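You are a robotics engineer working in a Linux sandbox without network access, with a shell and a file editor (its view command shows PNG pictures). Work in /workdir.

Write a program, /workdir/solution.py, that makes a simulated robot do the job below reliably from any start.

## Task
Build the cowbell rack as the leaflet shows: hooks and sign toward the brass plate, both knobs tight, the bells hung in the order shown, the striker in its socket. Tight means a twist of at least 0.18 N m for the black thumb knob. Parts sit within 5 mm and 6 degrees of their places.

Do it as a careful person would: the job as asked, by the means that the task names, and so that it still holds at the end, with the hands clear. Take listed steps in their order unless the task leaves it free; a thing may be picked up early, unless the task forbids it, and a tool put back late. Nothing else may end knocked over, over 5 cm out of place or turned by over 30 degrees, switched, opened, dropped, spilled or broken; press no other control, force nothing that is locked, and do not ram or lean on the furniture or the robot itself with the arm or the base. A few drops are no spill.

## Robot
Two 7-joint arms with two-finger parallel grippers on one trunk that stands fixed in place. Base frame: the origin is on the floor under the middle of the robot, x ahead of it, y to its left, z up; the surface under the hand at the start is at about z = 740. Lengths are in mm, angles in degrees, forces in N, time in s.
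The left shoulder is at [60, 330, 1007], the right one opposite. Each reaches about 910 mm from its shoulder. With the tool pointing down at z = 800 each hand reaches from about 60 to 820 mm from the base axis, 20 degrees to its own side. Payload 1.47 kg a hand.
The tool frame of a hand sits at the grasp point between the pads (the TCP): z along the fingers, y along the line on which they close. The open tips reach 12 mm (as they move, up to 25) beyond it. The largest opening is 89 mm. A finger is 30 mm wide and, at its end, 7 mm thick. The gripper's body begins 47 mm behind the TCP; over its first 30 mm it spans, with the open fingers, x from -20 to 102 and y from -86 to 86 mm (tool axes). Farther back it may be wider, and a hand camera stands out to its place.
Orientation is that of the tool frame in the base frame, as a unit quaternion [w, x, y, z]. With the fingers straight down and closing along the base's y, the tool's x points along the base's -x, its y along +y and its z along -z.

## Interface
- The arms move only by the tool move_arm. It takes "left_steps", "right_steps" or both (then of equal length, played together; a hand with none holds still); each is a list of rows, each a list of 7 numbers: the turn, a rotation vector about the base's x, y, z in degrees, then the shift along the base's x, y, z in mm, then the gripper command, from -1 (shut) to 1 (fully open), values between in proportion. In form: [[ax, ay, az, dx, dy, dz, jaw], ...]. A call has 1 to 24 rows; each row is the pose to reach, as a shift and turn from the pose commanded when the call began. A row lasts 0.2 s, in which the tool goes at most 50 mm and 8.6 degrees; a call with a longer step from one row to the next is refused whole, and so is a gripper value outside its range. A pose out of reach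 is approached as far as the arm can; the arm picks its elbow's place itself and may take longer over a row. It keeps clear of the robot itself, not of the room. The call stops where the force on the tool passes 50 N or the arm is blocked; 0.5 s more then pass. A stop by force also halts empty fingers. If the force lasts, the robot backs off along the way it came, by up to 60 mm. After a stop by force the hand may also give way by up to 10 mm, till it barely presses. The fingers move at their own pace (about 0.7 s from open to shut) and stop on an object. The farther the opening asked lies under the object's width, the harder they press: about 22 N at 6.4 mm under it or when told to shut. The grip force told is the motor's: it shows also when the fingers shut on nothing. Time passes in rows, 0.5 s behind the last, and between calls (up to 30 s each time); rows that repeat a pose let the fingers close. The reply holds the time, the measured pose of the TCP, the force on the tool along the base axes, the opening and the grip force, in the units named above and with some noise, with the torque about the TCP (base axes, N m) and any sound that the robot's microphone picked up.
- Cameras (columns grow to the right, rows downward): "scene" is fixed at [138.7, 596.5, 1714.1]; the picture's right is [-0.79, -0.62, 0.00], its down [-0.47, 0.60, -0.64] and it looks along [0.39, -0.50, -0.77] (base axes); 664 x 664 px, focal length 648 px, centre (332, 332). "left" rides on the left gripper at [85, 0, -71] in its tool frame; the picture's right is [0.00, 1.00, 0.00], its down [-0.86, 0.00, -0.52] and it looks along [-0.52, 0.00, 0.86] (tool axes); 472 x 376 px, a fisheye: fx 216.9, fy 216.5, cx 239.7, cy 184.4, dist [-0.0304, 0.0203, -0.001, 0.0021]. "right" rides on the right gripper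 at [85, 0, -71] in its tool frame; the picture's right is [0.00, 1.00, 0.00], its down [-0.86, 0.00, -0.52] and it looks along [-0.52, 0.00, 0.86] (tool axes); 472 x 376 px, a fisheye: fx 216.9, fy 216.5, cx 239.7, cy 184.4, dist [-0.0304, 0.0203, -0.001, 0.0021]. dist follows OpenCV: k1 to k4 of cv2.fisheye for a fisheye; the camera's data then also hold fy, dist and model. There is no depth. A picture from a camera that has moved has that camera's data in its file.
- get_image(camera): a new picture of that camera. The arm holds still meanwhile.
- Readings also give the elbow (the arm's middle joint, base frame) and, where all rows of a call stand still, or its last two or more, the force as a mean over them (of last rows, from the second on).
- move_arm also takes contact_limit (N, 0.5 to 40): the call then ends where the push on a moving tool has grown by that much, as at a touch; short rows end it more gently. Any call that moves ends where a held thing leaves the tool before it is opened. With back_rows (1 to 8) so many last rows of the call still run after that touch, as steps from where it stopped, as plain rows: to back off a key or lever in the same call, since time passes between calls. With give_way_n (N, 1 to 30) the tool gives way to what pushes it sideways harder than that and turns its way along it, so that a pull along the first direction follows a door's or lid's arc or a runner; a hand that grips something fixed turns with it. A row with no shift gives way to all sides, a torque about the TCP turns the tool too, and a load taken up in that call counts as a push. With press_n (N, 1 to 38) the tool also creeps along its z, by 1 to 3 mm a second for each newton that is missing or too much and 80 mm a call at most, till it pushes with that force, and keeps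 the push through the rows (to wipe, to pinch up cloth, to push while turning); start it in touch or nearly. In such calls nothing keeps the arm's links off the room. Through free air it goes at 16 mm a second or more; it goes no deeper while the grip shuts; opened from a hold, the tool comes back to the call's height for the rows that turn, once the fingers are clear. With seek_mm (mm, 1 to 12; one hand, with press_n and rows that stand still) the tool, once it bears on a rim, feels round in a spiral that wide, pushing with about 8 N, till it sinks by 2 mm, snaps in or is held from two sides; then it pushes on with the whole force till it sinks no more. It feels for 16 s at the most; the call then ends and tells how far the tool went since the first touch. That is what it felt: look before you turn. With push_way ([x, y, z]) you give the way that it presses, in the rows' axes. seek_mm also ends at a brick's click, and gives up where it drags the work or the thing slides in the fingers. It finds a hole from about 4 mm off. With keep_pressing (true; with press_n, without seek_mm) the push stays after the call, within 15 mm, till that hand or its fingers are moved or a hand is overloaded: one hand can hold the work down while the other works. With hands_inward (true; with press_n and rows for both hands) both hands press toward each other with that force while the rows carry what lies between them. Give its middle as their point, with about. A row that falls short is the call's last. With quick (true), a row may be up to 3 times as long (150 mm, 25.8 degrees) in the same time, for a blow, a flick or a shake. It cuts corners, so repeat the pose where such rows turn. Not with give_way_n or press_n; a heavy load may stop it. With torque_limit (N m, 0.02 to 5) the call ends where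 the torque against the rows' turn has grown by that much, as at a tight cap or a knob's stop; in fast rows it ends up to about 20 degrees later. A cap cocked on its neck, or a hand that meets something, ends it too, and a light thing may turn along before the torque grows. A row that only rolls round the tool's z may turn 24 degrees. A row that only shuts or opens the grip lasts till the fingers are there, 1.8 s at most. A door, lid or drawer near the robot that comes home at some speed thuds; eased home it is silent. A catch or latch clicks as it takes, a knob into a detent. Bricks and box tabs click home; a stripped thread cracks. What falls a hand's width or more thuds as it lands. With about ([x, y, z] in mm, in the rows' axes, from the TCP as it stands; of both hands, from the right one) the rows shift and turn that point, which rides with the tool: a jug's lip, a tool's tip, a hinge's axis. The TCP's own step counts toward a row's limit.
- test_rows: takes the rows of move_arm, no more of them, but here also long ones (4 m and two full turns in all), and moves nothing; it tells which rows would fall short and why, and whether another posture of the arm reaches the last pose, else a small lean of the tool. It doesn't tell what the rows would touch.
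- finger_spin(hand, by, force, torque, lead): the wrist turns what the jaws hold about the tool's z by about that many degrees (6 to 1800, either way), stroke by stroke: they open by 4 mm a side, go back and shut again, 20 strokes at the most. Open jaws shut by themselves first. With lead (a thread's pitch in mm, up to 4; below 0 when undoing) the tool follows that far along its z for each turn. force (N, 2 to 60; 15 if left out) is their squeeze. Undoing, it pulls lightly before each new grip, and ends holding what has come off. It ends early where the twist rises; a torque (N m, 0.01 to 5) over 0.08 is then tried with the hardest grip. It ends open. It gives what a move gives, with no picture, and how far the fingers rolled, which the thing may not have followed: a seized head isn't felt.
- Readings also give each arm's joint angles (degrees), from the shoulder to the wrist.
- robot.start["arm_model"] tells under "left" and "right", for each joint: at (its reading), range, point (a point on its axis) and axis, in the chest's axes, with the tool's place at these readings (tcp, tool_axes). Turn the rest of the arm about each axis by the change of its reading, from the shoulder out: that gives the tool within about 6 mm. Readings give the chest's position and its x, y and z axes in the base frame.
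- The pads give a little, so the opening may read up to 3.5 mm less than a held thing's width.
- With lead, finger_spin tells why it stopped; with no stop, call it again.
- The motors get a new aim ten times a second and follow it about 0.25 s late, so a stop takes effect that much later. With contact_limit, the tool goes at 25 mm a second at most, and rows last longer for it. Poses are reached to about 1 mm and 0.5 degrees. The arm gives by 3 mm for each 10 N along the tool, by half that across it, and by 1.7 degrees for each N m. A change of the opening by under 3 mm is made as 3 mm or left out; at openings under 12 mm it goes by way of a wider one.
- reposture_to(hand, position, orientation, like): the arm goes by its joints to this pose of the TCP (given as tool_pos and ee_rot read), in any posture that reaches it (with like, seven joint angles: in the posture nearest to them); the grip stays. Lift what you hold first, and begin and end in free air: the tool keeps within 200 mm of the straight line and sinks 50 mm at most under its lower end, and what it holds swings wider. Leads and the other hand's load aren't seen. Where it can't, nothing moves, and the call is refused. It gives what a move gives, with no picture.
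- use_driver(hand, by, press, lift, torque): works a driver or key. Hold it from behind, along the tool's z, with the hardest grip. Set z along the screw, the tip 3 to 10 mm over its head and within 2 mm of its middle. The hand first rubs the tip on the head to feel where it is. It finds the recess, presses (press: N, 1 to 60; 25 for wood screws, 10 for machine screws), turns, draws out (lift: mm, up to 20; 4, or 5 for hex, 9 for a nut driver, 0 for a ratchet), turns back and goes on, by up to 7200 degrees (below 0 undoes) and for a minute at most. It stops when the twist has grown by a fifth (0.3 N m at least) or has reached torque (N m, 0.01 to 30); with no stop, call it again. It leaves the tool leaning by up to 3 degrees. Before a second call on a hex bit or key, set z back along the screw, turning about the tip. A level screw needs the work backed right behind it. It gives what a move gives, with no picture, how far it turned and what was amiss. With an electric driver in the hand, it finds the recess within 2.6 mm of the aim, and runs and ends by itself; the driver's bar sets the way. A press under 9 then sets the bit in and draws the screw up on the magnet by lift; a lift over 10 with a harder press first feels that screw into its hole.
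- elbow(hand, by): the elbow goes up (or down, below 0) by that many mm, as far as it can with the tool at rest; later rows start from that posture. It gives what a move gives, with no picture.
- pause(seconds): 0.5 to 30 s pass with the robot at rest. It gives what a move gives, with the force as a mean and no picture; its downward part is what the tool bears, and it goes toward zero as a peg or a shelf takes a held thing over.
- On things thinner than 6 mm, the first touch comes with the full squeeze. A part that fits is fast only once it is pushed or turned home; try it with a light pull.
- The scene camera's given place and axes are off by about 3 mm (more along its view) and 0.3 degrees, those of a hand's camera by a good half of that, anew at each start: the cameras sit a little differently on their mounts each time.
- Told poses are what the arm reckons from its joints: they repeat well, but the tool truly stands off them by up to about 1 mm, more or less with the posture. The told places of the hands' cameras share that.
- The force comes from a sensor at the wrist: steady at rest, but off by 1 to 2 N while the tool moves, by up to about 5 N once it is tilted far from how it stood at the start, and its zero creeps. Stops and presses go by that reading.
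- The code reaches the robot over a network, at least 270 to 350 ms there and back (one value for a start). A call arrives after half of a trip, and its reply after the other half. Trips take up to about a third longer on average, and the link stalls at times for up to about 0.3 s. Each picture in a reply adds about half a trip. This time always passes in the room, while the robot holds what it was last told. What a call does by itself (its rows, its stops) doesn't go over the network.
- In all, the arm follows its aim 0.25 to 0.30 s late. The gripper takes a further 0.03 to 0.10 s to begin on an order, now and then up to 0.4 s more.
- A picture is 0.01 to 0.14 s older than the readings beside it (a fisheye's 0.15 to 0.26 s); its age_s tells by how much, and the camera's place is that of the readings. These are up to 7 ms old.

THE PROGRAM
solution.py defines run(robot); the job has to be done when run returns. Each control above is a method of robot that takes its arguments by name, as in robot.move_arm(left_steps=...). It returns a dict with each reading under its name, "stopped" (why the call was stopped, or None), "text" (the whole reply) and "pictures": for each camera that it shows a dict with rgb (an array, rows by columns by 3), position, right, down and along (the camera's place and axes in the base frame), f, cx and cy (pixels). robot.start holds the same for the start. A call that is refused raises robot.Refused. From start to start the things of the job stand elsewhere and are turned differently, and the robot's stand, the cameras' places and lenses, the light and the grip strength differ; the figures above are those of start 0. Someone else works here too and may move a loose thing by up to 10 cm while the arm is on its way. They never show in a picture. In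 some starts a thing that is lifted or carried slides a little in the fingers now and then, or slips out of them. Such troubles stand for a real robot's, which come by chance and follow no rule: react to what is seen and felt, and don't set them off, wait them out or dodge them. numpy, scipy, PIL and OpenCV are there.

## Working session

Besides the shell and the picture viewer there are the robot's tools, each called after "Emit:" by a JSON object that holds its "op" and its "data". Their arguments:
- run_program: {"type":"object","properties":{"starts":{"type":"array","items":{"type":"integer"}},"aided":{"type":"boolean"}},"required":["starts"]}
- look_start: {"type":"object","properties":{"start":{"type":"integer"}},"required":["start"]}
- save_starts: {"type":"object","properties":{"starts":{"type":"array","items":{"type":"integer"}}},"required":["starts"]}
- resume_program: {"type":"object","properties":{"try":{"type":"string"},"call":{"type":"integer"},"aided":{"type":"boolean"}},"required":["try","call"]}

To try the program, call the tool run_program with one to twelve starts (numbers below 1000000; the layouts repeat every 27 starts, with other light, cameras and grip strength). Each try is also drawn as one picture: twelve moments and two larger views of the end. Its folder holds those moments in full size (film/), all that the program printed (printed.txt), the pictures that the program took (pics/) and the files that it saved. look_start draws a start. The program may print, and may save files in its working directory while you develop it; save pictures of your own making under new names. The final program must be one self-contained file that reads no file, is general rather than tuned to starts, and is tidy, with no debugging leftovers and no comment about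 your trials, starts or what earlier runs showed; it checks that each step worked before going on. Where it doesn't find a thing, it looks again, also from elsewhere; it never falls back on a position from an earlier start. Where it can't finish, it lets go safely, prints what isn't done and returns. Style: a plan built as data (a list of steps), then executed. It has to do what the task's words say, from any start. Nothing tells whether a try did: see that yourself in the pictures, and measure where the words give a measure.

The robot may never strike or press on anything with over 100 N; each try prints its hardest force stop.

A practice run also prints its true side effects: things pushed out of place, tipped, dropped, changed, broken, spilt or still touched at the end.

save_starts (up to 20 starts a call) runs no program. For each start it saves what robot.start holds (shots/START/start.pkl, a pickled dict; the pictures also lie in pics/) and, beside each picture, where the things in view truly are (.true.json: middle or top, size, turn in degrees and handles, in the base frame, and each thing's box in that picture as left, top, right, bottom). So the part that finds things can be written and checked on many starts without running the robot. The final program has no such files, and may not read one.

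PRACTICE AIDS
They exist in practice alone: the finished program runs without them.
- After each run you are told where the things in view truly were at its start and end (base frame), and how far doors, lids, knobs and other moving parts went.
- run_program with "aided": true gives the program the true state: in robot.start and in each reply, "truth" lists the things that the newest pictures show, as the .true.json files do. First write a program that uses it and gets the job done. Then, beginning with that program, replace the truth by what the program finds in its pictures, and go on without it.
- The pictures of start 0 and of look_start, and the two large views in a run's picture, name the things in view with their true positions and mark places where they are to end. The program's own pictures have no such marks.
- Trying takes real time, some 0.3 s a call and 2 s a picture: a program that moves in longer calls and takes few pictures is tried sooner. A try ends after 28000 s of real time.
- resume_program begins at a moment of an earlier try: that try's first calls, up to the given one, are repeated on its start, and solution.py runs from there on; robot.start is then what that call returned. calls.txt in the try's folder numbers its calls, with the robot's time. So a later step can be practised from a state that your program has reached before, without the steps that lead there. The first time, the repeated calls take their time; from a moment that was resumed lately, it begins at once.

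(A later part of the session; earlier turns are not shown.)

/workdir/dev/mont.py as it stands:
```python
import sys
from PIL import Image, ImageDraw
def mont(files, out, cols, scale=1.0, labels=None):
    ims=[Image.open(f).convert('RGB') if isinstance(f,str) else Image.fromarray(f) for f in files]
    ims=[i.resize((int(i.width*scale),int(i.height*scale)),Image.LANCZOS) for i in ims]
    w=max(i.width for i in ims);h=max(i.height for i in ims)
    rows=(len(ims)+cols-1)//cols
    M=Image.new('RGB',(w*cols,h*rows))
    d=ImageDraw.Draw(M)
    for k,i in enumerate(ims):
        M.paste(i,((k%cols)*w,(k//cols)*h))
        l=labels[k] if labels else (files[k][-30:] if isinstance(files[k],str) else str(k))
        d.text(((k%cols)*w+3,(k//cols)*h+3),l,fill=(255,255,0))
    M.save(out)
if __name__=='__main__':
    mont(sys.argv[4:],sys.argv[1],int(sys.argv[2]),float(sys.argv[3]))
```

```bash
cd /workdir; for s in 54 55 56 58 61 64 66 69 73 74 75 78; do echo "== $s: $(grep -c TROUBLE runs/020_start$s/log.txt) troubles, steps: $(grep -E 'STEP' runs/020_start$s/log.txt | sed -E 's/\[([0-9]+) [0-9]+s\] STEP (.*)/\1:\2/; s/ bell//; s/ /_/g' | tr '\n' ' ')"; grep TROUBLE runs/020_start$s/log.txt | sed -E 's/.*TROUBLE //; s/ \[.*//' | sort | uniq -c | sort -rn | tr '\n' ';' | tr -s ' '; echo; done
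```

```text
== 54: 19 troubles, steps: 42:first_post 68:second_post 128:beam 161:first_knob 185:second_knob 237:sign 263:red 291:yellow 313:green 339:white 411:review 416:yellow 
 7 the white bell does not go into its place; 6 no hand can bring the yellow bell to its place; 2 the white bell has slid in the fingers; 1 the yellow bell is not where it was; 1 the left arm fell short; 1 the beam does not go into its place; 1 a part slipped out of the left hand;
== 55: 6 troubles, steps: 214:first_post 237:second_post 261:beam 409:first_knob 435:second_knob 493:sign 549:red 574:yellow 601:green 624:white 
 1 the second knob is not where it was; 1 the beam has slid in the fingers; 1 the base is not where it was; 1 the base is not to be found; 1 a part slipped out of the right hand; 1 a part slipped out of the left hand;
== 56: 0 troubles, steps: 28:first_post 51:second_post 95:beam 121:first_knob 148:second_knob 200:sign 225:red 251:yellow 276:green 321:white 343:striker 367:review 375:second_knob 

== 58: 14 troubles, steps: 177:first_post 200:second_post 244:beam 269:first_knob 294:second_knob 386:sign 430:red 494:yellow 538:green 560:white 587:striker 612:review 617:striker 
 3 the second knob has slid in the fingers; 3 no hand can bring the red bell to its place; 2 the yellow bell has slid in the fingers; 2 the striker is not where it was; 1 the second knob is not where it was; 1 no hand can bring the striker to its place; 1 a part slipped out of the right hand; 1 a part slipped out of the left hand;
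== 61: 3 troubles, steps: 65:first_post 88:second_post 115:beam 154:first_knob 179:second_knob 248:sign 291:red 315:yellow 339:green 379:white 403:striker 427:review 
 2 the beam does not go into its place; 1 the second knob has slid in the fingers;
== 64: 10 troubles, steps: 177:first_post 199:second_post 226:beam 252:first_knob 277:second_knob 327:sign 383:review 391:sign 421:red 445:yellow 469:green 494:white 516:striker 540:review 550:first_knob 556:green 
 4 the right arm was stopped on its way; 2 the right arm fell short; 1 the left hand finds no clear way; 1 the green bell is not where it was; 1 the green bell is not to be found; 1 a part slipped out of the left hand;
== 66: 14 troubles, steps: 81:first_post 104:second_post 127:beam 228:first_knob 253:second_knob 300:sign 358:red 385:yellow 410:green 433:white 457:striker 513:review 518:sign 523:red 
 5 the beam does not go into its place; 3 the striker does not go into its place; 2 the red bell is not where it was; 2 no hand can bring the red bell to its place; 1 the sign has slid in the fingers; 1 a part slipped out of the right hand;
== 69: 0 troubles, steps: 77:first_post 102:second_post 128:beam 169:first_knob 194:second_knob 243:sign 267:red 291:yellow 317:green 342:white 367:striker 393:review 397:sign 

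== 73: 5 troubles, steps: 155:first_post 181:second_post 206:beam 252:first_knob 300:second_knob 351:sign 397:red 421:yellow 447:green 469:white 571:striker 599:review 610:first_knob 
 3 the beam does not go into its place; 2 a part slipped out of the right hand;
== 74: 1 troubles, steps: 44:first_post 70:second_post 95:beam 120:first_knob 169:second_knob 214:sign 236:red 262:yellow 313:green 378:white 403:striker 425:review 432:first_knob 
 1 a part slipped out of the left hand;
== 75: 10 troubles, steps: 144:first_post 286:review 291:first_post 313:second_post 342:beam 388:first_knob 435:second_knob 483:sign 507:red 544:yellow 571:green 599:white 625:striker 647:review 
 7 the first post does not go into its place; 1 the second post does not go into its place; 1 the red bell is not where it was; 1 a part slipped out of the left hand;
== 78: 2 troubles, steps: 61:first_post 85:second_post 110:beam 139:first_knob 163:second_knob 210:sign 232:red 270:yellow 295:green 321:white 347:striker 371:review 
 1 the red bell is not where it was; 1 the beam does not go into its place;
```

```bash
cd /workdir; cat dev/lg.sh; grep -vE "^\[[0-9]+ [0-9]+s\]   (track|hold)" runs/020_start54/log.txt | awk -F'[][ ]' '$2>=330 || $2==""' | cut -c1-210 | sed -E 's/the force on the tool changed.*\{?/touch/; s/ +/ /g' | head -90
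```

```text
#!/bin/bash
# lg.sh file from-pattern nlines : compact log excerpt
awk -v p="$2" -v n="$3" 'f||$0~p{f=1; if(c++<n) print}' "$1" | sed -E 's/ +/ /g; s/np.float64//g; s/array//g; s/\[0, 0, 0, 0, 0, 0, 0\]//; s/F \[0, 0, 0\]//' | sed -E 's/stopped in row .*force on the tool changed.*/TOUCH/; s/ [0-9]+s\]/]/; s/contact_limit/cl/; s/move_arm/mv/' | cut -c1-${4:-190}
[330 4611s] move_arm right {'contact_limit': 3} [638.1 -30. 931. ] F [0.4, -0.5, -0.5] T [0.09, 0.08, -0.01] w 26.9 
[333 4625s] misfit green bell 0.00 [ 37. -37. -55.3] [ 0. -0. -0.]
[335 4645s] straighten right [-138.7, 54.1, 141.0, 129.5, -31.0, 96.4, 12.1]
[336 4658s] reposture_to right {} [ 329.6 -450.4 1069.9] F [0.2, -0.2, -0.2] T [0.05, 0.05, -0.02] w 88.9 
[339 4688s] misfit green bell 0.43 [ 37.4 -35.3 -55.6] [ 0.1 -0.6 0.5]
[339 4688s] inspect green bell True 0.76 | truth d[ 0.6 -0.7 0.2] yaw -84.0 tilt 1
[339 4688s] STEP white bell
[339 4688s] plan white bell right pinch (0, 0, 50.7) from [ 757.6 -386.8 809.2 -82. -0. -0. ] to [ 648.6 -103. 929. 6.2 0. -0. ] 
[347 4753s] move_arm right {'contact_limit': 5} [ 756.5 -386.5 808.9] F [0.6, -0.3, 0.0] T [0.06, 0.11, -0.02] w 44.9 
[350 4763s] plan white bell held right pinch (0, 0, 50.7) from [ 756.5 -387.2 839.1 -81.7 -0. 0.2] to [ 650.5 -102.8 929.9 6.1 -0. 0.4] 
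[354 4799s] TROUBLE the white bell has slid in the fingers [(array([ 608.4, -107.6, 941.7]), [29.8, 25.3, -9.8, 87.7, 4.6, 67.8, 13.3], 26.9)] 
[354 4799s] plan white bell held right pinch (0, 0, 50.7) from [ 608.4 -107.6 941.7 6. -0. 0.3] to [516.4 -45.4 811.9 60. -7.9 4.5] RELAY
[357 4829s] TROUBLE the white bell has slid in the fingers [(array([516.7, -44.9, 842.1]), [35.1, 26.9, -1.8, 100.8, -3.7, 60.5, -24.7], 26.9)] 
[357 4829s] plan white bell held right pinch (0, 0, 50.7) from [516.7 -44.9 842.1 60.1 -7.9 4.6] to [ 624.9 -105.7 926. 6.1 1.9 -18.4] 
[362 4877s] move_arm right {'contact_limit': 3} [ 625.6 -104.6 939.6] F [0.4, -0.3, -0.5] T [0.06, 0.08, 0.0] w 26.9 
[363 4886s] move_arm right {'contact_limit': 3} [ 626. -104.9 939.1] F [0.0, -0.5, -0.1] T [0.04, 0.07, 0.0] w 26.9 stopped in row 3 (right hand): touch
[365 4903s] TROUBLE the white bell does not go into its place [(array([ 583.5, -109.1, 940.2]), [34.3, 9.5, -10.3, 115.8, -6.6, 38.2, 22.6], 26.9)] 
[365 4903s] plan white bell held right pinch (0, 0, 50.7) from [ 583.5 -109.1 940.2 6.4 1.6 -17.8] to [ 625.7 -105.6 927.2 6.3 1.7 -17.9] 
[369 4934s] move_arm right {'contact_limit': 3} [ 626.2 -106.5 940.5] F [0.3, -0.1, -0.5] T [0.03, 0.06, -0.01] w 26.9 
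[370 4943s] move_arm right {'contact_limit': 3} [ 625.8 -105.9 938.7] F [0.0, 0.2, -0.2] T [0.07, 0.06, 0.01] w 26.9 stopped in row 3 (right hand): touch
[372 4957s] TROUBLE the white bell does not go into its place [(array([ 584.5, -110.9, 940.1]), [33.8, 9.6, -10.0, 115.7, -6.5, 38.2, 22.4], 26.9)] 
[372 4957s] plan white bell held right pinch (0, 0, 50.7) from [ 584.5 -110.9 940.1 6.4 1.6 -17.8] to [ 625.7 -105.1 927.1 6.4 1.7 -17.7] 
[376 4986s] move_arm right {'contact_limit': 3} [ 622.6 -105.5 940.3] F [0.3, -0.4, -0.7] T [0.09, 0.07, 0.0] w 26.9 
[377 4994s] move_arm right {'contact_limit': 3} [ 622.9 -106. 937.6] F [0.1, -0.9, 0.1] T [0.05, 0.09, -0.01] w 26.9 stopped in row 3 (right hand): touch
[379 5007s] TROUBLE the white bell does not go into its place [(array([ 581.3, -109.4, 940.6]), [33.6, 8.8, -9.5, 116.9, -7.1, 37.3, 23.1], 26.9)] 
[379 5007s] plan white bell held right pinch (0, 0, 50.7) from [ 581.3 -109.4 940.6 6.4 1.8 -18.3] to [ 624.7 -105.4 927.5 6.3 1.6 -18.1] 
[383 5034s] move_arm right {'contact_limit': 3} [ 625.8 -104.6 940.3] F [0.5, -0.2, -0.5] T [0.06, 0.09, -0.01] w 26.9 
[384 5040s] move_arm right {'contact_limit': 3} [ 626. -104.8 939. ] F [0.1, -0.8, -0.1] T [0.06, 0.08, 0.0] w 26.9 stopped in row 3 (right hand): touch
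[386 5052s] TROUBLE the white bell does not go into its place [(array([ 583.8, -109.1, 940.4]), [33.1, 9.6, -9.0, 115.6, -6.9, 38.4, 22.7], 26.9)] 
[386 5052s] plan white bell held right pinch (0, 0, 50.7) from [ 583.8 -109.1 940.4 6.4 1.6 -17.6] to [ 624.6 -105.4 927.1 6.4 1.6 -17.8] 
[390 5081s] move_arm right {'contact_limit': 3} [ 623.9 -106.9 939.8] F [0.4, -0.3, -0.7] T [0.06, 0.08, 0.0] w 26.9 
[391 5091s] move_arm right {'contact_limit': 3} [ 623.1 -106.6 937.8] F [-0.1, 0.8, 0.0] T [0.06, 0.07, 0.0] w 26.9 stopped in row 3 (right hand): touch
[393 5112s] TROUBLE the white bell does not go into its place [(array([ 582.6, -112.2, 939.7]), [32.7, 8.9, -8.9, 116.7, -7.4, 37.5, 23.2], 26.9)] 
[393 5112s] plan white bell held right pinch (0, 0, 50.7) from [ 582.6 -112.2 939.7 6.2 1.6 -18.1] to [ 624. -105.6 926.7 6.3 1.7 -18.1] 
[397 5147s] move_arm right {'contact_limit': 3} [ 623. -104.9 940.1] F [0.3, -0.1, -0.6] T [0.04, 0.07, 0.0] w 26.9 
[398 5156s] move_arm right {'contact_limit': 3} [ 623.5 -105.2 938.2] F [-0.2, -0.9, 0.0] T [0.07, 0.05, 0.0] w 26.9 stopped in row 3 (right hand): touch
[400 5169s] TROUBLE the white bell does not go into its place [(array([ 580.1, -109.2, 939.4]), [32.5, 8.8, -8.2, 116.9, -7.6, 37.4, 23.3], 26.9)] 
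[400 5170s] plan white bell held right pinch (0, 0, 50.7) from [ 580.1 -109.2 939.4 6.6 1.7 -18.1] to [492. -41.4 807.4 -29.9 -9.3 -15.5] 
[405 5214s] move_arm right {'contact_limit': 3} [492.7 -42.3 815.6] F [0.6, -0.4, -0.5] T [0.1, 0.08, 0.0] w 26.9 stopped in row 8 (right hand): touch
[406 5220s] TROUBLE the white bell does not go into its place [(array([492.7, -42. , 837.4]), [46.2, 16.4, -8.1, 121.6, -23.1, 38.3, 86.2], 26.9)] 
[407 5229s] move_arm right {'contact_limit': 3} [493.1 -41.7 815.6] F [0.5, -0.8, -0.1] T [0.11, 0.08, 0.0] w 26.9 stopped in row 7 (right hand): touch
[411 5252s] STEP review
[416 5287s] misfit first knob 0.59 [-169.7 1.6 17.9] [-0.1 0.1 75. ]
[416 5287s] inspect first knob True 0.65 | truth d[-2.6 -2.4 0.1] yaw -81.0 tilt 1
[416 5287s] misfit second knob 0.46 [167.7 0.5 16.8] [ -0.1 -0. -74.6]
[416 5287s] inspect second knob True 0.73 | truth d[-1.6 -1.2 1.1] yaw 9.0 tilt 1
[416 5287s] misfit sign 0.38 [ 0.7 -1.4 18.4] [-0.1 -0.2 -0.2]
[416 5287s] inspect sign True 0.71 | truth d[-0.6 -0.9 -0.4] yaw -84.0 tilt 1
[416 5287s] misfit red bell 0.28 [-112. -36.2 -67.7] [ 0.8 -0.1 -0.2]
[416 5287s] inspect red bell True 0.73 | truth d[-1. -1.8 -0.3] yaw 96.0 tilt 1
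[416 5287s] inspect yellow bell False 0.48 | truth d[-7.1 -1.4 -1.2] yaw 96.0 tilt 1
[416 5287s] STEP yellow bell
[416 5287s] misfit yellow bell 0.06 [-37. -36.9 -60.7] [-0. -0. 0.3]
[421 5322s] inspect yellow bell False 0.38 | truth d[-7.1 -1.4 -1.2] yaw 96.0 tilt 1
[421 5322s] misfit yellow bell 1.35 [-37.9 -44. -61.7] [-6.3 1.8 1.6]
[421 5322s] plan yellow bell left pinch (0, 0, 61.599999999999994) from [630.6 42.7 927. 7.7 2.3 -3.6] to [628.6 44.1 928.6 6.2 1.1 -10.1] 
[426 5367s] TROUBLE the yellow bell is not where it was [(array([628.2, 41.7, 963.8]), [46.2, 34.6, -26.5, 73.6, 11.9, 72.5, 28.6], 44.9)] 
[426 5367s] FIND yellow bell
[436 5454s] misfit yellow bell 1.62 [-37.5 -43.5 -60.7] [ 0. -0. 0.8]
[445 5541s] misfit yellow bell 1.58 [-37. -42.5 -60.9] [1.4 0.1 0.4]
[445 5541s] inspect yellow bell False 0.64 | truth d[ 0. -0.6 1.6] yaw 96.0 tilt 1
[445 5541s] misfit yellow bell 2.13 [-36.5 -41.6 -61.3] [ 2.9 -0. 1.3]
[445 5542s] plan yellow bell left pinch (0, 0, 61.599999999999994) from [ 616.9 42.1 913.1 -172.2 3.7 -27.7] to [ 624.7 44.1 927.7 -173.8 2.2 -20.2] 
[453 5604s] TROUBLE the left arm fell short [(array([602.5, 38.9, 910.4]), [18.6, 18.0, 15.3, 114.3, -66.3, 32.2, -86.4], 44.9)] t: 1382.7 left_tool_pos: [602.5, 38.9, 910.4] left_ee_rot: [0.346, -0.068, 0.936
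[453 5604s] misfit yellow bell 4.69 [-35.7 -40.3 -61.3] [ 0. 4.5 -179.1]
[453 5608s] TROUBLE no hand can bring the yellow bell to its place [(array([602.5, 38.9, 910.4]), [18.6, 18.0, 15.3, 114.3, -66.3, 32.2, -86.4], 44.9)] 
[453 5608s] FIND yellow bell
[462 5695s] misfit yellow bell 6.60 [-37.2 -43.1 -60. ] [0. 0. 1.2]
[462 5696s] TROUBLE no hand can bring the yellow bell to its place [(array([555. , 198.7, 968.1]), [3.3, -2.5, 8.1, 125.2, 16.8, 41.8, 100.1], 88.9)] 
[462 5696s] FIND yellow bell
[470 5775s] misfit yellow bell 8.74 [-37.6 -42.9 -60. ] [0. 0. 1.1]
[470 5777s] TROUBLE no hand can bring the yellow bell to its place [(array([530.2, -15.2, 910.7]), [12.0, 29.2, 38.7, 95.0, -41.2, 68.2, -95.0], 88.9)] 
[470 5777s] FIND yellow bell
[477 5845s] misfit yellow bell 9.63 [-37.2 -43. -60. ] [0. 0. 1.]
[477 5847s] TROUBLE no hand can bring the yellow bell to its place [(array([573.7, 210.8, 966.2]), [-19.8, 10.4, 27.0, 108.1, 17.2, 61.3, 118.6], 88.9)] 
[477 5847s] FIND yellow bell
[486 5925s] misfit yellow bell 9.73 [-37.5 -43.1 -60. ] [0. 0. 1.2]
[486 5927s] TROUBLE no hand can bring the yellow bell to its place [(array([530.6, -14.9, 910.4]), [-3.5, 41.5, 63.7, 92.8, -57.7, 79.6, -87.2], 88.9)] 
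[486 5927s] FIND yellow bell
[493 5996s] misfit yellow bell 442.90 [-37.4 -43.4 -60. ] [0. 0. 1.2]
[493 5998s] TROUBLE no hand can bring the yellow bell to its place [(array([574.4, 213.8, 966.5]), [-48.9, 17.0, 59.6, 108.3, 5.7, 59.9, 126.6], 88.9)] 
[496 6032s] END {'first post', 'red bell', 'first knob', 'second knob', 'sign', 'second post', 'green bell', 'beam'} t 1516.7
```

View /workdir/runs/020_start54/film.png

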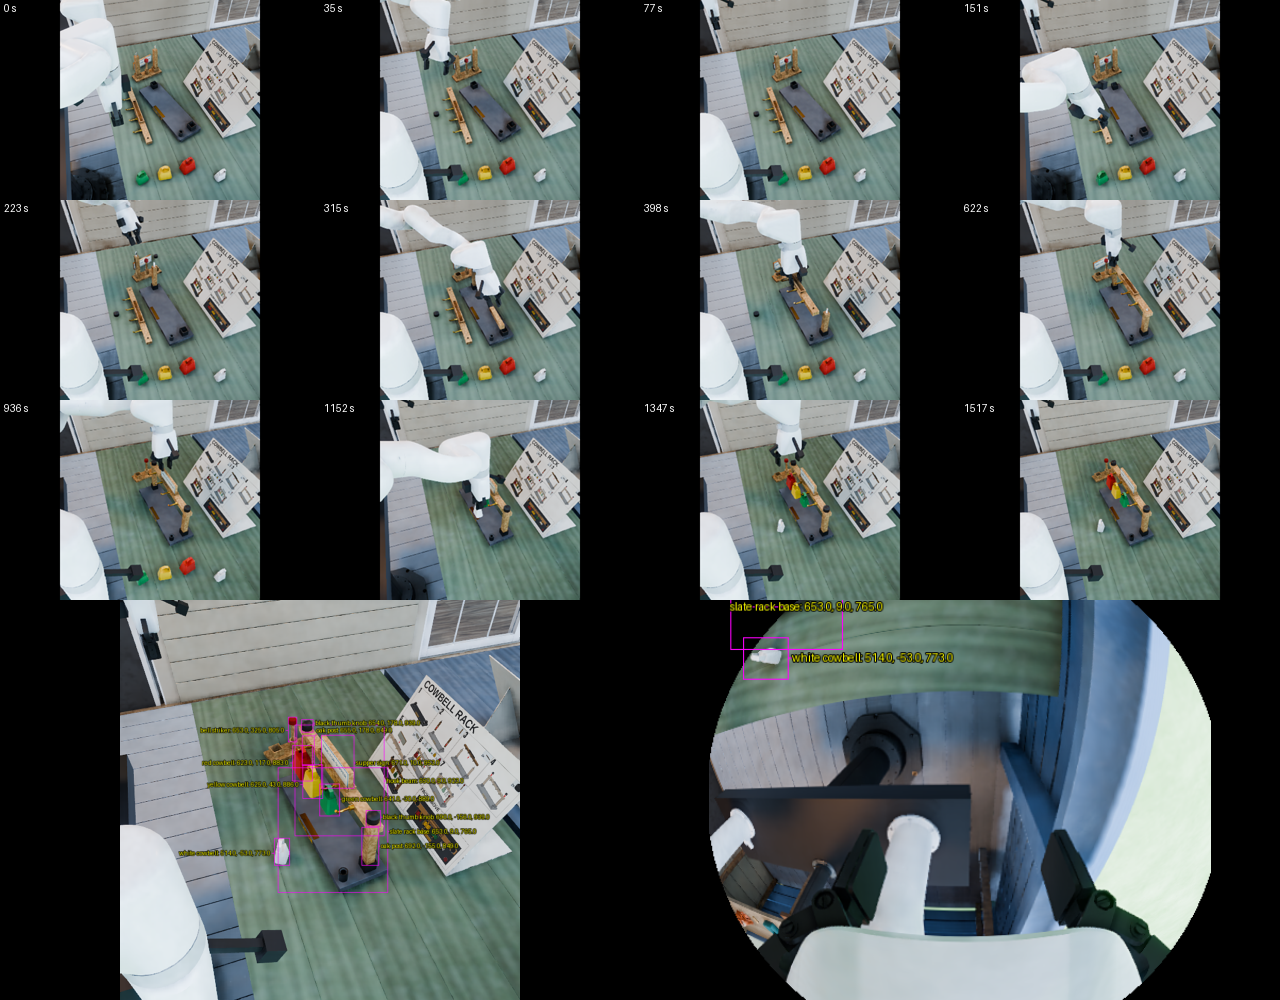

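```bash
cd /workdir; dev/lg.sh runs/020_start54/log.txt "STEP white" 34 200 | grep -E "track|hold|TROUBLE" ; ls runs/020_start54/o3[4-6]*; python dev/mont.py v/m.png 2 0.9 runs/020_start54/o350_white* runs/020_start54/o354_white* runs/020_start54/o357_white* runs/020_start54/o360_white*
```

```text
[345] track white bell 1 0.70 [ 756.5 -387.2 740. ] [ 0. -0. -171.5] moved [-1.1 -0.4 0. ] [0. 0. 0.5] | truth d[ 0.5 -0.8 0.1] yaw -171.0 tilt 0
[350] track white bell 1 0.74 [ 756.1 -386. 769.2] [ -0.2 -0.5 -171.7] moved [-0.2 1.4 -0.7] [-0.3 -0.1 0. ] | truth d[ 0.8 -1.2 1. ] yaw -172.0 tilt 0
[350] hold white bell | truth d[ 0.8 -1.4 1.2] yaw -172.0 tilt 0 mount [ 1.6 2.2 -4.1 2. -3.4 -0.3]
[354] track white bell 1 0.52 [ 611. -107.2 870.1] [ 6.4 -5.7 -83.8] moved [-0. 0. -1.8] [ 0.8 -7.7 -0. ] | truth d[ 2.4 0.7 -1.6] yaw -84.0 tilt 0
[354] track beam 1 0.75 [674. 11.2 910. ] [ 0. -0. -84.] moved [ 0.5 -0.1 -0. ] [-0. 0. -0.2] | truth d[-0.6 0.1 -0.5] yaw -84.0 tilt 0
[354] hold white bell | truth d[ 3.3 0.8 -0.8] yaw -84.0 tilt 0 beam | truth d[-0.7 0.3 -0.5] yaw -84.0 tilt 0 mount [ 1.6 2.2 -4.1 2.1 -3.4 -0.3]
[354] TROUBLE the white bell has slid in the fingers [(([ 608.4, -107.6, 941.7]), [29.8, 25.3, -9.8, 87.7, 4.6, 67.8, 13.3], 26.9)] 
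[357] track white bell 1 0.63 [511.7 -53.5 771.3] [-26.8 7.2 -29.4] moved [ 7. 12.1 -2.6] [-23.8 13.6 -0. ] | truth d[-5.3 -9.6 0.5] yaw -30.0 tilt 9
[357] hold white bell | truth d[ -5.7 -10.2 -0.4] yaw -30.0 tilt 9 mount [ 1.6 2.2 -4.1 2.1 -3.4 -0.4]
[357] TROUBLE the white bell has slid in the fingers [(([516.7, -44.9, 842.1]), [35.1, 26.9, -1.8, 100.8, -3.7, 60.5, -24.7], 26.9)] 
[360] track white bell 1 0.62 [ 606.7 -107.6 871.1] [ 0.4 -0.2 -83.8] moved [-0.7 -0. -1.1] [ 0.1 -0.4 0. ] | truth d[-8.5 -0.4 -4.9] yaw -84.0 tilt 19
[360] track beam 1 0.77 [673.4 11.4 910. ] [ 0. -0. -83.8] moved [-0.7 0.4 -0. ] [-0. -0. 0.2] | truth d[-0.1 -0.1 -0.5] yaw -84.0 tilt 0
[360] hold white bell | truth d[-8.4 -0.4 -5.1] yaw -84.0 tilt 19 beam | truth d[-0. 0.2 -0.5] yaw -84.0 tilt 0 mount [ 1.6 2.2 -4.2 2.1 -3.4 -0.4]
[365] TROUBLE the white bell does not go into its place [(([ 583.5, -109.1, 940.2]), [34.3, 9.5, -10.3, 115.8, -6.6, 38.2, 22.6], 26.9)] 
[367] track white bell 1 0.62 [ 606.4 -106.8 872.6] [ 0.4 0.1 -83.8] moved [-0.1 0. -0.2] [ 0. -0.1 -0. ] | truth d[-8.3 -1.1 -5.5] yaw -84.0 tilt 18
[367] track beam 1 0.73 [673.1 11.7 910. ] [ 0. -0. -83.8] moved [-0.3 0.5 -0. ] [0. 0. 0.1] | truth d[ 0.2 -0.4 -0.5] yaw -84.0 tilt 0
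[367] hold white bell | truth d[-8.3 -1.1 -5.8] yaw -84.0 tilt 18 beam | truth d[ 0.2 -0.3 -0.5] yaw -84.0 tilt 0 mount [ 1.6 2.3 -4.2 2.2 -3.5 -0.4]
[372] TROUBLE the white bell does not go into its place [(([ 584.5, -110.9, 940.1]), [33.8, 9.6, -10.0, 115.7, -6.5, 38.2, 22.4], 26.9)] 
[374] track white bell 1 0.62 [ 606.8 -107.3 871.9] [ -0.2 0.1 -83.8] moved [ 0.3 0. -0.7] [-0. 0.3 -0. ] | truth d[-8.9 -0.7 -4.8] yaw -84.0 tilt 18
[374] track beam 1 0.74 [672.7 11.5 910. ] [ 0. -0. -83.8] moved [-0.4 -0.2 -0. ] [-0. -0. -0.1] | truth d[-0.4 -0.2 -0.5] yaw -84.0 tilt 1
[374] hold white bell | truth d[-8.9 -0.8 -4.9] yaw -84.0 tilt 18 beam | truth d[-0.3 0. -0.5] yaw -84.0 tilt 1 mount [ 1.6 2.2 -4.2 2.2 -3.5 -0.4]
runs/020_start54/o345_white_bell.jpg
runs/020_start54/o350_white_bell.jpg
runs/020_start54/o354_beam.jpg
runs/020_start54/o354_white_bell.jpg
runs/020_start54/o357_white_bell.jpg
runs/020_start54/o360_beam.jpg
runs/020_start54/o360_white_bell.jpg
runs/020_start54/o367_beam.jpg
runs/020_start54/o367_white_bell.jpg
```

```bash
cd /workdir; cat src/40_vision.py; sed -n 1,90p src/45_search.py
```

```text
# ---------------------------------------------------------------------------------------------------- vision

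# Colours against the table's: the means and spreads of log(red / green), log(blue / green) and log(brightness).
COLOURS = {
    'table': [((0, 0, 0), (0.05, 0.045, 0.14)), ((0.04, -0.05, -0.25), (0.06, 0.06, 0.3))],
    'slate': [((0.15, 0.21, -0.13), (0.05, 0.05, 0.13)), ((0.17, 0.17, -0.3), (0.09, 0.08, 0.33))],
    'black': [((0.09, 0.1, -1.4), (0.12, 0.12, 0.45)), ((0.14, 0.1, -0.75), (0.1, 0.09, 0.22))],
    'white': [((0.13, 0.11, 0.5), (0.06, 0.055, 0.17)), ((0.23, 0.03, 0.27), (0.055, 0.06, 0.2))],
    'wood': [((0.56, -0.6, -0.66), (0.09, 0.17, 0.38)), ((0.45, -0.36, -0.2), (0.07, 0.09, 0.27)),
             ((0.36, -0.16, 0.12), (0.06, 0.09, 0.36))],
    'yellow': [((0.5, -2, -0.6), (0.1, 0.4, 0.25)), ((0.4, -0.95, -0.05), (0.08, 0.35, 0.27)),
               ((0.3, -0.36, 0.4), (0.07, 0.14, 0.2))],
    'red': [((2, -0.3, -1.3), (0.35, 0.25, 0.3)), ((1.1, 0, -0.45), (0.35, 0.16, 0.4))],
    'green': [((-1.35, -0.54, -1.1), (0.42, 0.16, 0.33)), ((-0.5, -0.22, -0.3), (0.22, 0.14, 0.4))],
}
LAYER = {colour: layer for layer, colour in enumerate([*COLOURS, 'paper'])}
ALIKE = np.float32([[1 if seen == sought or (seen, sought) == ('white', 'paper')
                     else 0.95 if sought == 'paper' and seen != 'table'
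                     else 0.6 * ({seen, sought} in ({'slate', 'black'}, {'wood', 'yellow'}))
                     for sought in LAYER] for seen in COLOURS])
CONTRAST = np.array([[0.33, 0.34, 0.33], [0.8, -0.8, 0], [0.35, 0.35, -0.7]], np.float32)

# How far a fit may shift (mm) and turn (degrees) a thing, along and about the axes of its anchor.
RESTING = (5, 5, 0.03, 0.03, 0.03, 5)
LEVEL = (2, 2, 0.03, 0.03, 0.03, 0.6)
SEATED = (1, 1, 1, 1, 1, 2)
LOOSE = (5, 5, 5, 8, 8, 8)
PINCHED = (4, 0.15, 4, 0.25, 6, 0.25)
VIEW_SLACK = (0.6, 0.6, 0.6, 0.1, 0.1, 0.1)


def twist(values):
    return pose(values[..., :3], turn(values[..., 3:6]))


@dataclass(eq=False)
class Guess:
    """Where a thing is thought to be, and how far off that may be; the anchor is level at its middle if not given.

    The riders are things that move with it, as (name, pose in its frame).
    """
    name: str
    frame: np.ndarray
    freedom: tuple = RESTING
    anchor: np.ndarray = None
    riders: tuple = ()

    def __post_init__(self):
        self.shape = KINDS[self.name].shape
        if self.anchor is None:
            self.anchor = pose(carry(self.frame, self.shape.middle))

    def moved(self, values):
        return self.anchor @ twist(values) @ inverse(self.anchor) @ self.frame

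    def placed(self, frame):
        """The poses of the thing and its riders, if it is at this one."""
        return {self.name: frame, **{name: frame @ seat for name, seat in self.riders}}


class Mount:
    """How a camera truly sits against its told place, and how well that is known."""

    def __init__(self):
        self.error, self.table_colour = np.zeros(6), np.array([-0.25, -0.15, 4.8])
        self.forget()

    def forget(self):
        self.information = np.diag(1 / np.array([2, 2, 2, 0.25, 0.25, 0.25]) ** 2)


class View:
    """A hand camera's picture. `screens` are the robot's own parts in it, as (shape, pose, margin)."""

    def __init__(self, picture, mount, screens):
        self.lens, self.mount, self.screens, self.slack = picture, mount, screens, np.zeros(6)
        left, _, right = np.linalg.svd(np.array([picture[key] for key in ('right', 'down', 'along')], float).T)
        self.told = pose(picture['position'], left @ right)
        rgb = np.asarray(picture['rgb'], np.float32)
        self.image = cv2.GaussianBlur(rgb @ CONTRAST.T, (0, 0), 0.6)
        rows, columns = np.indices(rgb.shape[:2])
        x, y = (columns + 0.5 - picture['cx']) / picture['f'], (rows + 0.5 - picture['cy']) / picture['fy']
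        angles = np.interp(np.hypot(x, y), self.spread(np.linspace(0, 1.5, 80)), np.linspace(0, 1.5, 80))
        self.rays = np.dstack([unit(np.dstack([x, y])) * np.sin(angles)[..., None], np.cos(angles)])[1::3, 1::3]
        self.valid = (np.hypot(x, y) < 1.05) & (rows > 2) & (y < 0.555)
        self.clear = self.valid & ~self.covered(screens)
        self.colours = self.classify(np.log(cv2.GaussianBlur(rgb, (0, 0), 0.8) + 10))

    @property
    def frame(self):
        """The camera's pose, with the slack that the latest fit has found."""
        return self.told @ twist(self.mount.error + self.slack)

    def spread(self, angles):
        return angles * np.polyval([*self.lens['dist'][::-1], 1], angles ** 2)

    def project(self, points, frame):
        local = (points - frame[:3, 3]) @ frame[:3, :3]
        aside = np.maximum(np.hypot(local[..., 0], local[..., 1]), 1e-9)
        scale = self.spread(np.minimum(np.arctan2(aside, local[..., 2]), 1.5)) / aside
        focus, centre = (self.lens['f'], self.lens['fy']), (self.lens['cx'] - 0.5, self.lens['cy'] - 0.5)
        return local[..., :2] * scale[..., None] * focus + centre

    @staticmethod
    def pick(image, pixels, *layers):
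        """The image's values at the pixels."""
        column, row = np.moveaxis(np.rint(pixels).astype(int), -1, 0)
        return image[(row.clip(0, image.shape[0] - 1), column.clip(0, image.shape[1] - 1), *layers)]

    def covered(self, screens):
        """Which pixels show one of the shapes."""
        frame = self.frame
        return self.enlarged(hidden(frame[:3, 3], carry(frame, 3000 * self.rays.reshape(-1, 3)), screens))

    def enlarged(self, values):
        """Values for the rays, which go through every third pixel, as values for all pixels."""
        image = values.reshape(self.rays.shape[:2]).repeat(3, 0).repeat(3, 1)
        return np.pad(image, (0, 2), 'edge')[:self.valid.shape[0], :self.valid.shape[1]]

    def table_spots(self):
        """Where the rays meet the table's plane."""
        rays, eye = self.rays @ self.frame[:3, :3].T, self.frame[:3, 3]
        return eye + rays * (eye[2] - TABLE) / np.maximum(-rays[..., 2:], 1e-3)

    def classify(self, logs):
        """At each pixel, how likely each colour is."""
        tones = np.dstack([logs[..., 0] - logs[..., 1], logs[..., 2] - logs[..., 1], logs.mean(2)])
        spots, samples = self.table_spots(), tones[1::3, 1::3]
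        bare = (self.clear[1::3, 1::3] & (abs(spots[..., 0] - 700) < 400) & (abs(spots[..., 1]) < 700)
                & np.all(abs(samples - self.mount.table_colour) < (0.2, 0.3, 1.2), 2) & (samples[..., 0] < -0.08))
        if bare.sum() > 400:
            self.mount.table_colour = np.median(samples[bare], 0)
        tones = (tones - self.mount.table_colour).astype(np.float32)
        likely = np.dstack([sum(np.exp(-0.5 * np.sum(((tones - mean) / spread) ** 2, 2)) / np.prod(spread)
                                for mean, spread in np.float32(blobs)) for blobs in COLOURS.values()])
        return np.float16(likely @ ALIKE / (likely.sum(2, keepdims=True) + 0.3))

    def evidence(self, things, table):
        """At each pixel, how much speaks for or against a thing of each colour, besides the known things.

        A last layer tells how much the pixel has a say.
        """
        colours, unexplained = np.float32(self.colours), np.ones(self.clear.shape, np.float32)
        for colour, layer in LAYER.items():
            parts = [(KINDS[name].shape.parts.get(colour), frame, 20 if colour == 'paper' else 3)
                     for name, frame in things.items()]
            unexplained -= colours[..., layer] * self.covered([part for part in parts if part[0]])
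        telling = self.enlarged(np.where(inside(table, self.table_spots()) > 0, 1, 0.25))
        gains = colours * np.float32(1 + telling[..., None]) - 1 - colours[..., [LAYER['table']]]
        return np.float16(np.dstack([gains, np.ones(self.clear.shape)]) * (unexplained.clip(0) * self.clear)[..., None])

    def shows(self, points, frame, screens):
        """The pixels of the points, and which of them can be seen."""
        pixels = self.project(points, frame)
        seen = self.pick(self.valid, pixels)
        seen[seen] = ~hidden(frame[:3, 3], points[seen], [*self.screens, *screens])
        return pixels, seen

    def edges(self, shape, place, frame, screens, reach):
        """A shape's edge points that show, and the picture's edges near them.

        Gives the points, how a point's shift moves it across its edge in the picture, the offsets and strengths
        of the picture's edges, and each point's weight. The unit is a pixel, or more for a thing that is close.
        """
        points, steps, first, second, creased = shape.edges
        rays = carry(inverse(place), frame[:3, 3]) - points
        first, second = dot(rays, first) > 0, dot(rays, second) > 0
        index = np.flatnonzero((first != second) | (creased & first & second))
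        pixels, seen = self.shows(carry(place, points[index]), frame, [(shape, place, -0.15), *screens])
        points, steps, pixels = carry(place, points[index[seen]]), steps[index[seen]], pixels[seen]
        if len(points) < 8:
            return None
        slopes = np.stack([self.project(points + 0.1 * axis, frame) - pixels for axis in np.eye(3)], 2) * 10
        zoom = np.clip(self.lens['f'] / length(points - frame[:3, 3]) / 1.5, 1, 2)[:, None]
        slopes /= zoom[..., None]
        along = np.einsum('nij,nj->ni', slopes, steps @ place[:3, :3].T)
        across = unit(along)[:, ::-1] * (1, -1)
        offsets = np.arange(-reach - 1.5, reach + 1.6, 0.5)
        lines = pixels[:, None] + offsets[:, None] * (zoom * across)[:, None]
        profile = sum(cv2.remap(self.image, np.float32(lines + side * unit(along)[:, None]), None, cv2.INTER_CUBIC,
                                borderMode=cv2.BORDER_REPLICATE) for side in (-1.3, 0, 1.3)) / 3
        change = length(profile[:, 4:] - profile[:, :-4])
        before, here, after = change[:, :-2], change[:, 1:-1], change[:, 2:]
        peak = (here > before) & (here >= after)
        offsets = offsets[3:-3] + peak * 0.25 * (before - after) / np.minimum(before - 2 * here + after, -1e-6)
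        contrast = (here / np.sqrt(np.maximum(profile[:, 3:-3, 0] + 30, 20)) / 1.6) ** 3
        strength = peak * contrast / (contrast + 1)
        best = np.argsort(-strength, 1)[:, :4]
        return (points, np.einsum('ni,nij->nj', across, slopes), np.take_along_axis(offsets, best, 1),
                np.take_along_axis(strength, best, 1), np.minimum(length(along) / 3, 1.5))


def hidden(eye, points, screens):
    result = np.zeros(len(points), bool)
    for shape, frame, margin in screens:
        back = inverse(frame)
        result |= shape.hides(carry(back, eye), carry(back, points), margin)
    return result


def screens_of(things):
    return [(KINDS[name].shape, frame, -0.1) for name, frame in things.items()]


def without(things, *names):
    return {name: frame for name, frame in things.items() if name not in names}


def fit(views, guesses, things, calibrate=False, reach=6):
    """The poses at which the guessed things' edges best meet those in the views; the other things may hide them."""
    mounts = list(dict.fromkeys(view.mount for view in views))
    first_mount = 6 * len(guesses)
    first_view = first_mount + 6 * len(mounts)
    freedom = np.concatenate([guess.freedom for guess in guesses] + [np.full(6 * len(mounts), 1e-3)]
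                             + [VIEW_SLACK] * len(views))
    prior, values = np.diag(1 / freedom ** 2), np.zeros(len(freedom))
    slots = {mount: first_mount + 6 * i + np.arange(6) for i, mount in enumerate(mounts)}
    for mount in mounts if calibrate else ():
        prior[np.ix_(slots[mount], slots[mount])] = mount.information

    def rates(points, slopes, frame):
        local = slopes @ frame[:3, :3]
        return np.c_[local, np.radians(np.cross(carry(inverse(frame), points), local))]

    for span, wide, narrow in ((reach, reach / 2, 1.8), (4, 1.5, 1), (3, 1, 0.7), (2, 0.6, 0.5))[2 * (reach < 4):]:
        placed = [(i, *thing) for i, guess in enumerate(guesses)
                  for thing in guess.placed(guess.moved(values[6 * i:])).items()]
        now, blocks = {**things, **{name: place for _, name, place in placed}}, []
        for (v, view), (i, name, place) in product(enumerate(views), placed):
            own = first_view + 6 * v + np.arange(6)
            frame = view.told @ twist(view.mount.error + values[slots[view.mount]] + values[own])
            found = view.edges(KINDS[name].shape, place, frame, screens_of(without(now, name)), span)
            if found:
                points, slopes, *rest = found
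                camera = -rates(points, slopes, frame)
                blocks.append((np.r_[6 * i + np.arange(6), slots[view.mount], own],
                               np.c_[rates(points, slopes, guesses[i].anchor), camera, camera], *rest))
        step = np.zeros(len(values))
        for scatter in np.linspace(wide, narrow, 5):
            information, pull = prior.copy(), -prior @ values
            for columns, rate, offsets, strength, weight in blocks:
                belief = strength * np.exp(-0.5 * ((offsets - (rate @ step[columns])[:, None]) / scatter) ** 2)
                belief *= weight[:, None] / (belief.sum(1, keepdims=True) + 0.25) / (4 * scatter ** 2)
                information[np.ix_(columns, columns)] += (rate.T * belief.sum(1)) @ rate
                pull[columns] += rate.T @ dot(belief, offsets)
            step = np.linalg.solve(information, pull)
        values += step
    for view, slack in zip(views, values[first_view:].reshape(-1, 6)):
        view.slack = slack
    for mount in mounts if calibrate else ():
        mount.error = mount.error + values[slots[mount]]
        mount.information = np.linalg.inv(np.linalg.inv(information)[np.ix_(slots[mount], slots[mount])])
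    return [guess.moved(values[6 * i:]) for i, guess in enumerate(guesses)]
SURE, LIKELY = 0.59, 0.45
RANDOM = np.vstack([np.zeros(6), np.random.default_rng(0).normal(size=(1500, 6))])


def agreement(views, name, frame, things):
    """How well the views bear out a thing at this pose, from 0 to 1."""
    shape, screens = KINDS[name].shape, screens_of(without(things, name))
    places, normals, layers = shape.skin
    colour, edge, shown = np.zeros(2), np.zeros(2), 0.0
    for view in views:
        eye = view.frame
        facing = dot(unit(carry(inverse(frame), eye[:3, 3]) - places), normals).clip(0)
        pixels, seen = view.shows(carry(frame, places), eye, [(shape, frame, -0.15), *screens])
        nearness = min(1.0, 300 / length(eye[:3, 3] - carry(frame, shape.middle))) ** 2
        colour += nearness * np.array([facing * seen @ view.pick(view.colours, pixels, layers), facing @ seen])
        shown += nearness * (facing @ seen) / facing.sum()
        found = view.edges(shape, frame, eye, screens, 2)
        if found:
            offsets, strength, weight = found[2:]
            edge += weight @ (strength * np.exp(-offsets ** 2)).max(1), weight.sum()
    return np.sqrt(colour[0] / (colour[1] + 2) * edge[0] / (edge[1] + 2)) * min(shown / 0.1, 1)


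def ranked(views, evidence, shape, frames, count=None):
    """Poses of a shape, those first that the colours in the views speak for most at so many of its points."""
    places, normals, layers = (values[:count] for values in shape.skin)
    scores, says = np.zeros(len(frames)), np.full(len(frames), 0.6 * len(places))
    for batch in np.array_split(np.arange(len(frames)), len(frames) * len(places) // 50000 + 1):
        axes = frames[batch, :3, :3].transpose(0, 2, 1)
        points, outward = places @ axes + frames[batch, None, :3, 3], normals @ axes
        for view, gains in zip(views, evidence):
            facing = 0.2 + np.einsum('npi,npi->np', unit(view.frame[:3, 3] - points), outward).clip(0)
            pixels = view.project(points, view.frame)
            scores[batch] += dot(facing, view.pick(gains, pixels, layers))
            says[batch] += dot(facing, view.pick(gains, pixels, -1))
    return frames[np.argsort(-scores / says)]


def likeliest(views, evidence, shape, frames):
    """Of many poses of a shape, the three best that are not alike."""
    for count, keep in ((12, len(frames) // 20 + 1000), (60, 300), (None, 100)):
        frames = ranked(views, evidence, shape, frames, count)[:keep]
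    chosen, corners = [], np.c_[shape.corners, np.ones(len(shape.corners))]
    while len(frames) and len(chosen) < 3:
        chosen.append(frames[0])
        frames = frames[length((frames - frames[0]) @ corners.T, 1).max(1) > 8 + shape.radius / 10]
    return chosen


def best_fit(views, guesses, things, reach=5):
    """Of several guesses at one thing, the fitted pose that agrees best with the views, and how well it does."""
    found = []
    for guess in guesses:
        frame = fit(views, [guess], things, reach=reach + (reach > 3) * guess.shape.radius // 40)[0]
        found.append((frame, agreement(views, guess.name, frame, {**things, **guess.placed(frame)})))
    return best_of(*found)


def best_of(*found):
    return max(found, key=lambda option: option[1])


def track(views, guess, things, table):
    """Measures a thing that is at or near its guessed pose; only clear evidence moves it far from there."""
    others = without(things, *guess.placed(guess.frame))
    still, drawn = best_fit(views, [guess], others, 3), best_fit(views, [guess], others)
    frame, score = drawn if drawn[1] > still[1] + 0.03 else still
    if score < SURE + 0.15:
        near = guess.moved(RANDOM * [2 * free * (free > 1) for free in guess.freedom])
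        frames = likeliest(views, [view.evidence(others, table) for view in views], guess.shape, near)
        moved = best_fit(views, [replace(guess, frame=frame) for frame in frames], others)
        frame, score = moved if moved[1] > max(score + 0.08, SURE - 0.05) else (frame, score)
    return KINDS[guess.name].twin_near(frame, guess.frame), score


def sunk(name, frame, things):
    """The share of a thing at this pose that would be inside the others."""
    places, normals, _ = KINDS[name].shape.skin
    points = carry(frame, places - 2 * normals)
    return sum(np.mean(KINDS[other].shape.distance(carry(inverse(at), points)) < -1) for other, at in things.items())


def resting_guesses(views, evidence, name, rest, cells, spacing):
    """The likeliest poses of a thing that rests on one side over one of the cells."""
    kind, shape = KINDS[name], KINDS[name].shape
    yaws = np.arange(0, 360 / kind.folds if rest is kind.rests[0] else 360, 115 * spacing / shape.radius)
    if name == 'leaflet':
        yaws = yaws[abs(yaws - 270) < 45]
    else:
        points = cells + carry(rest, shape.core)
```

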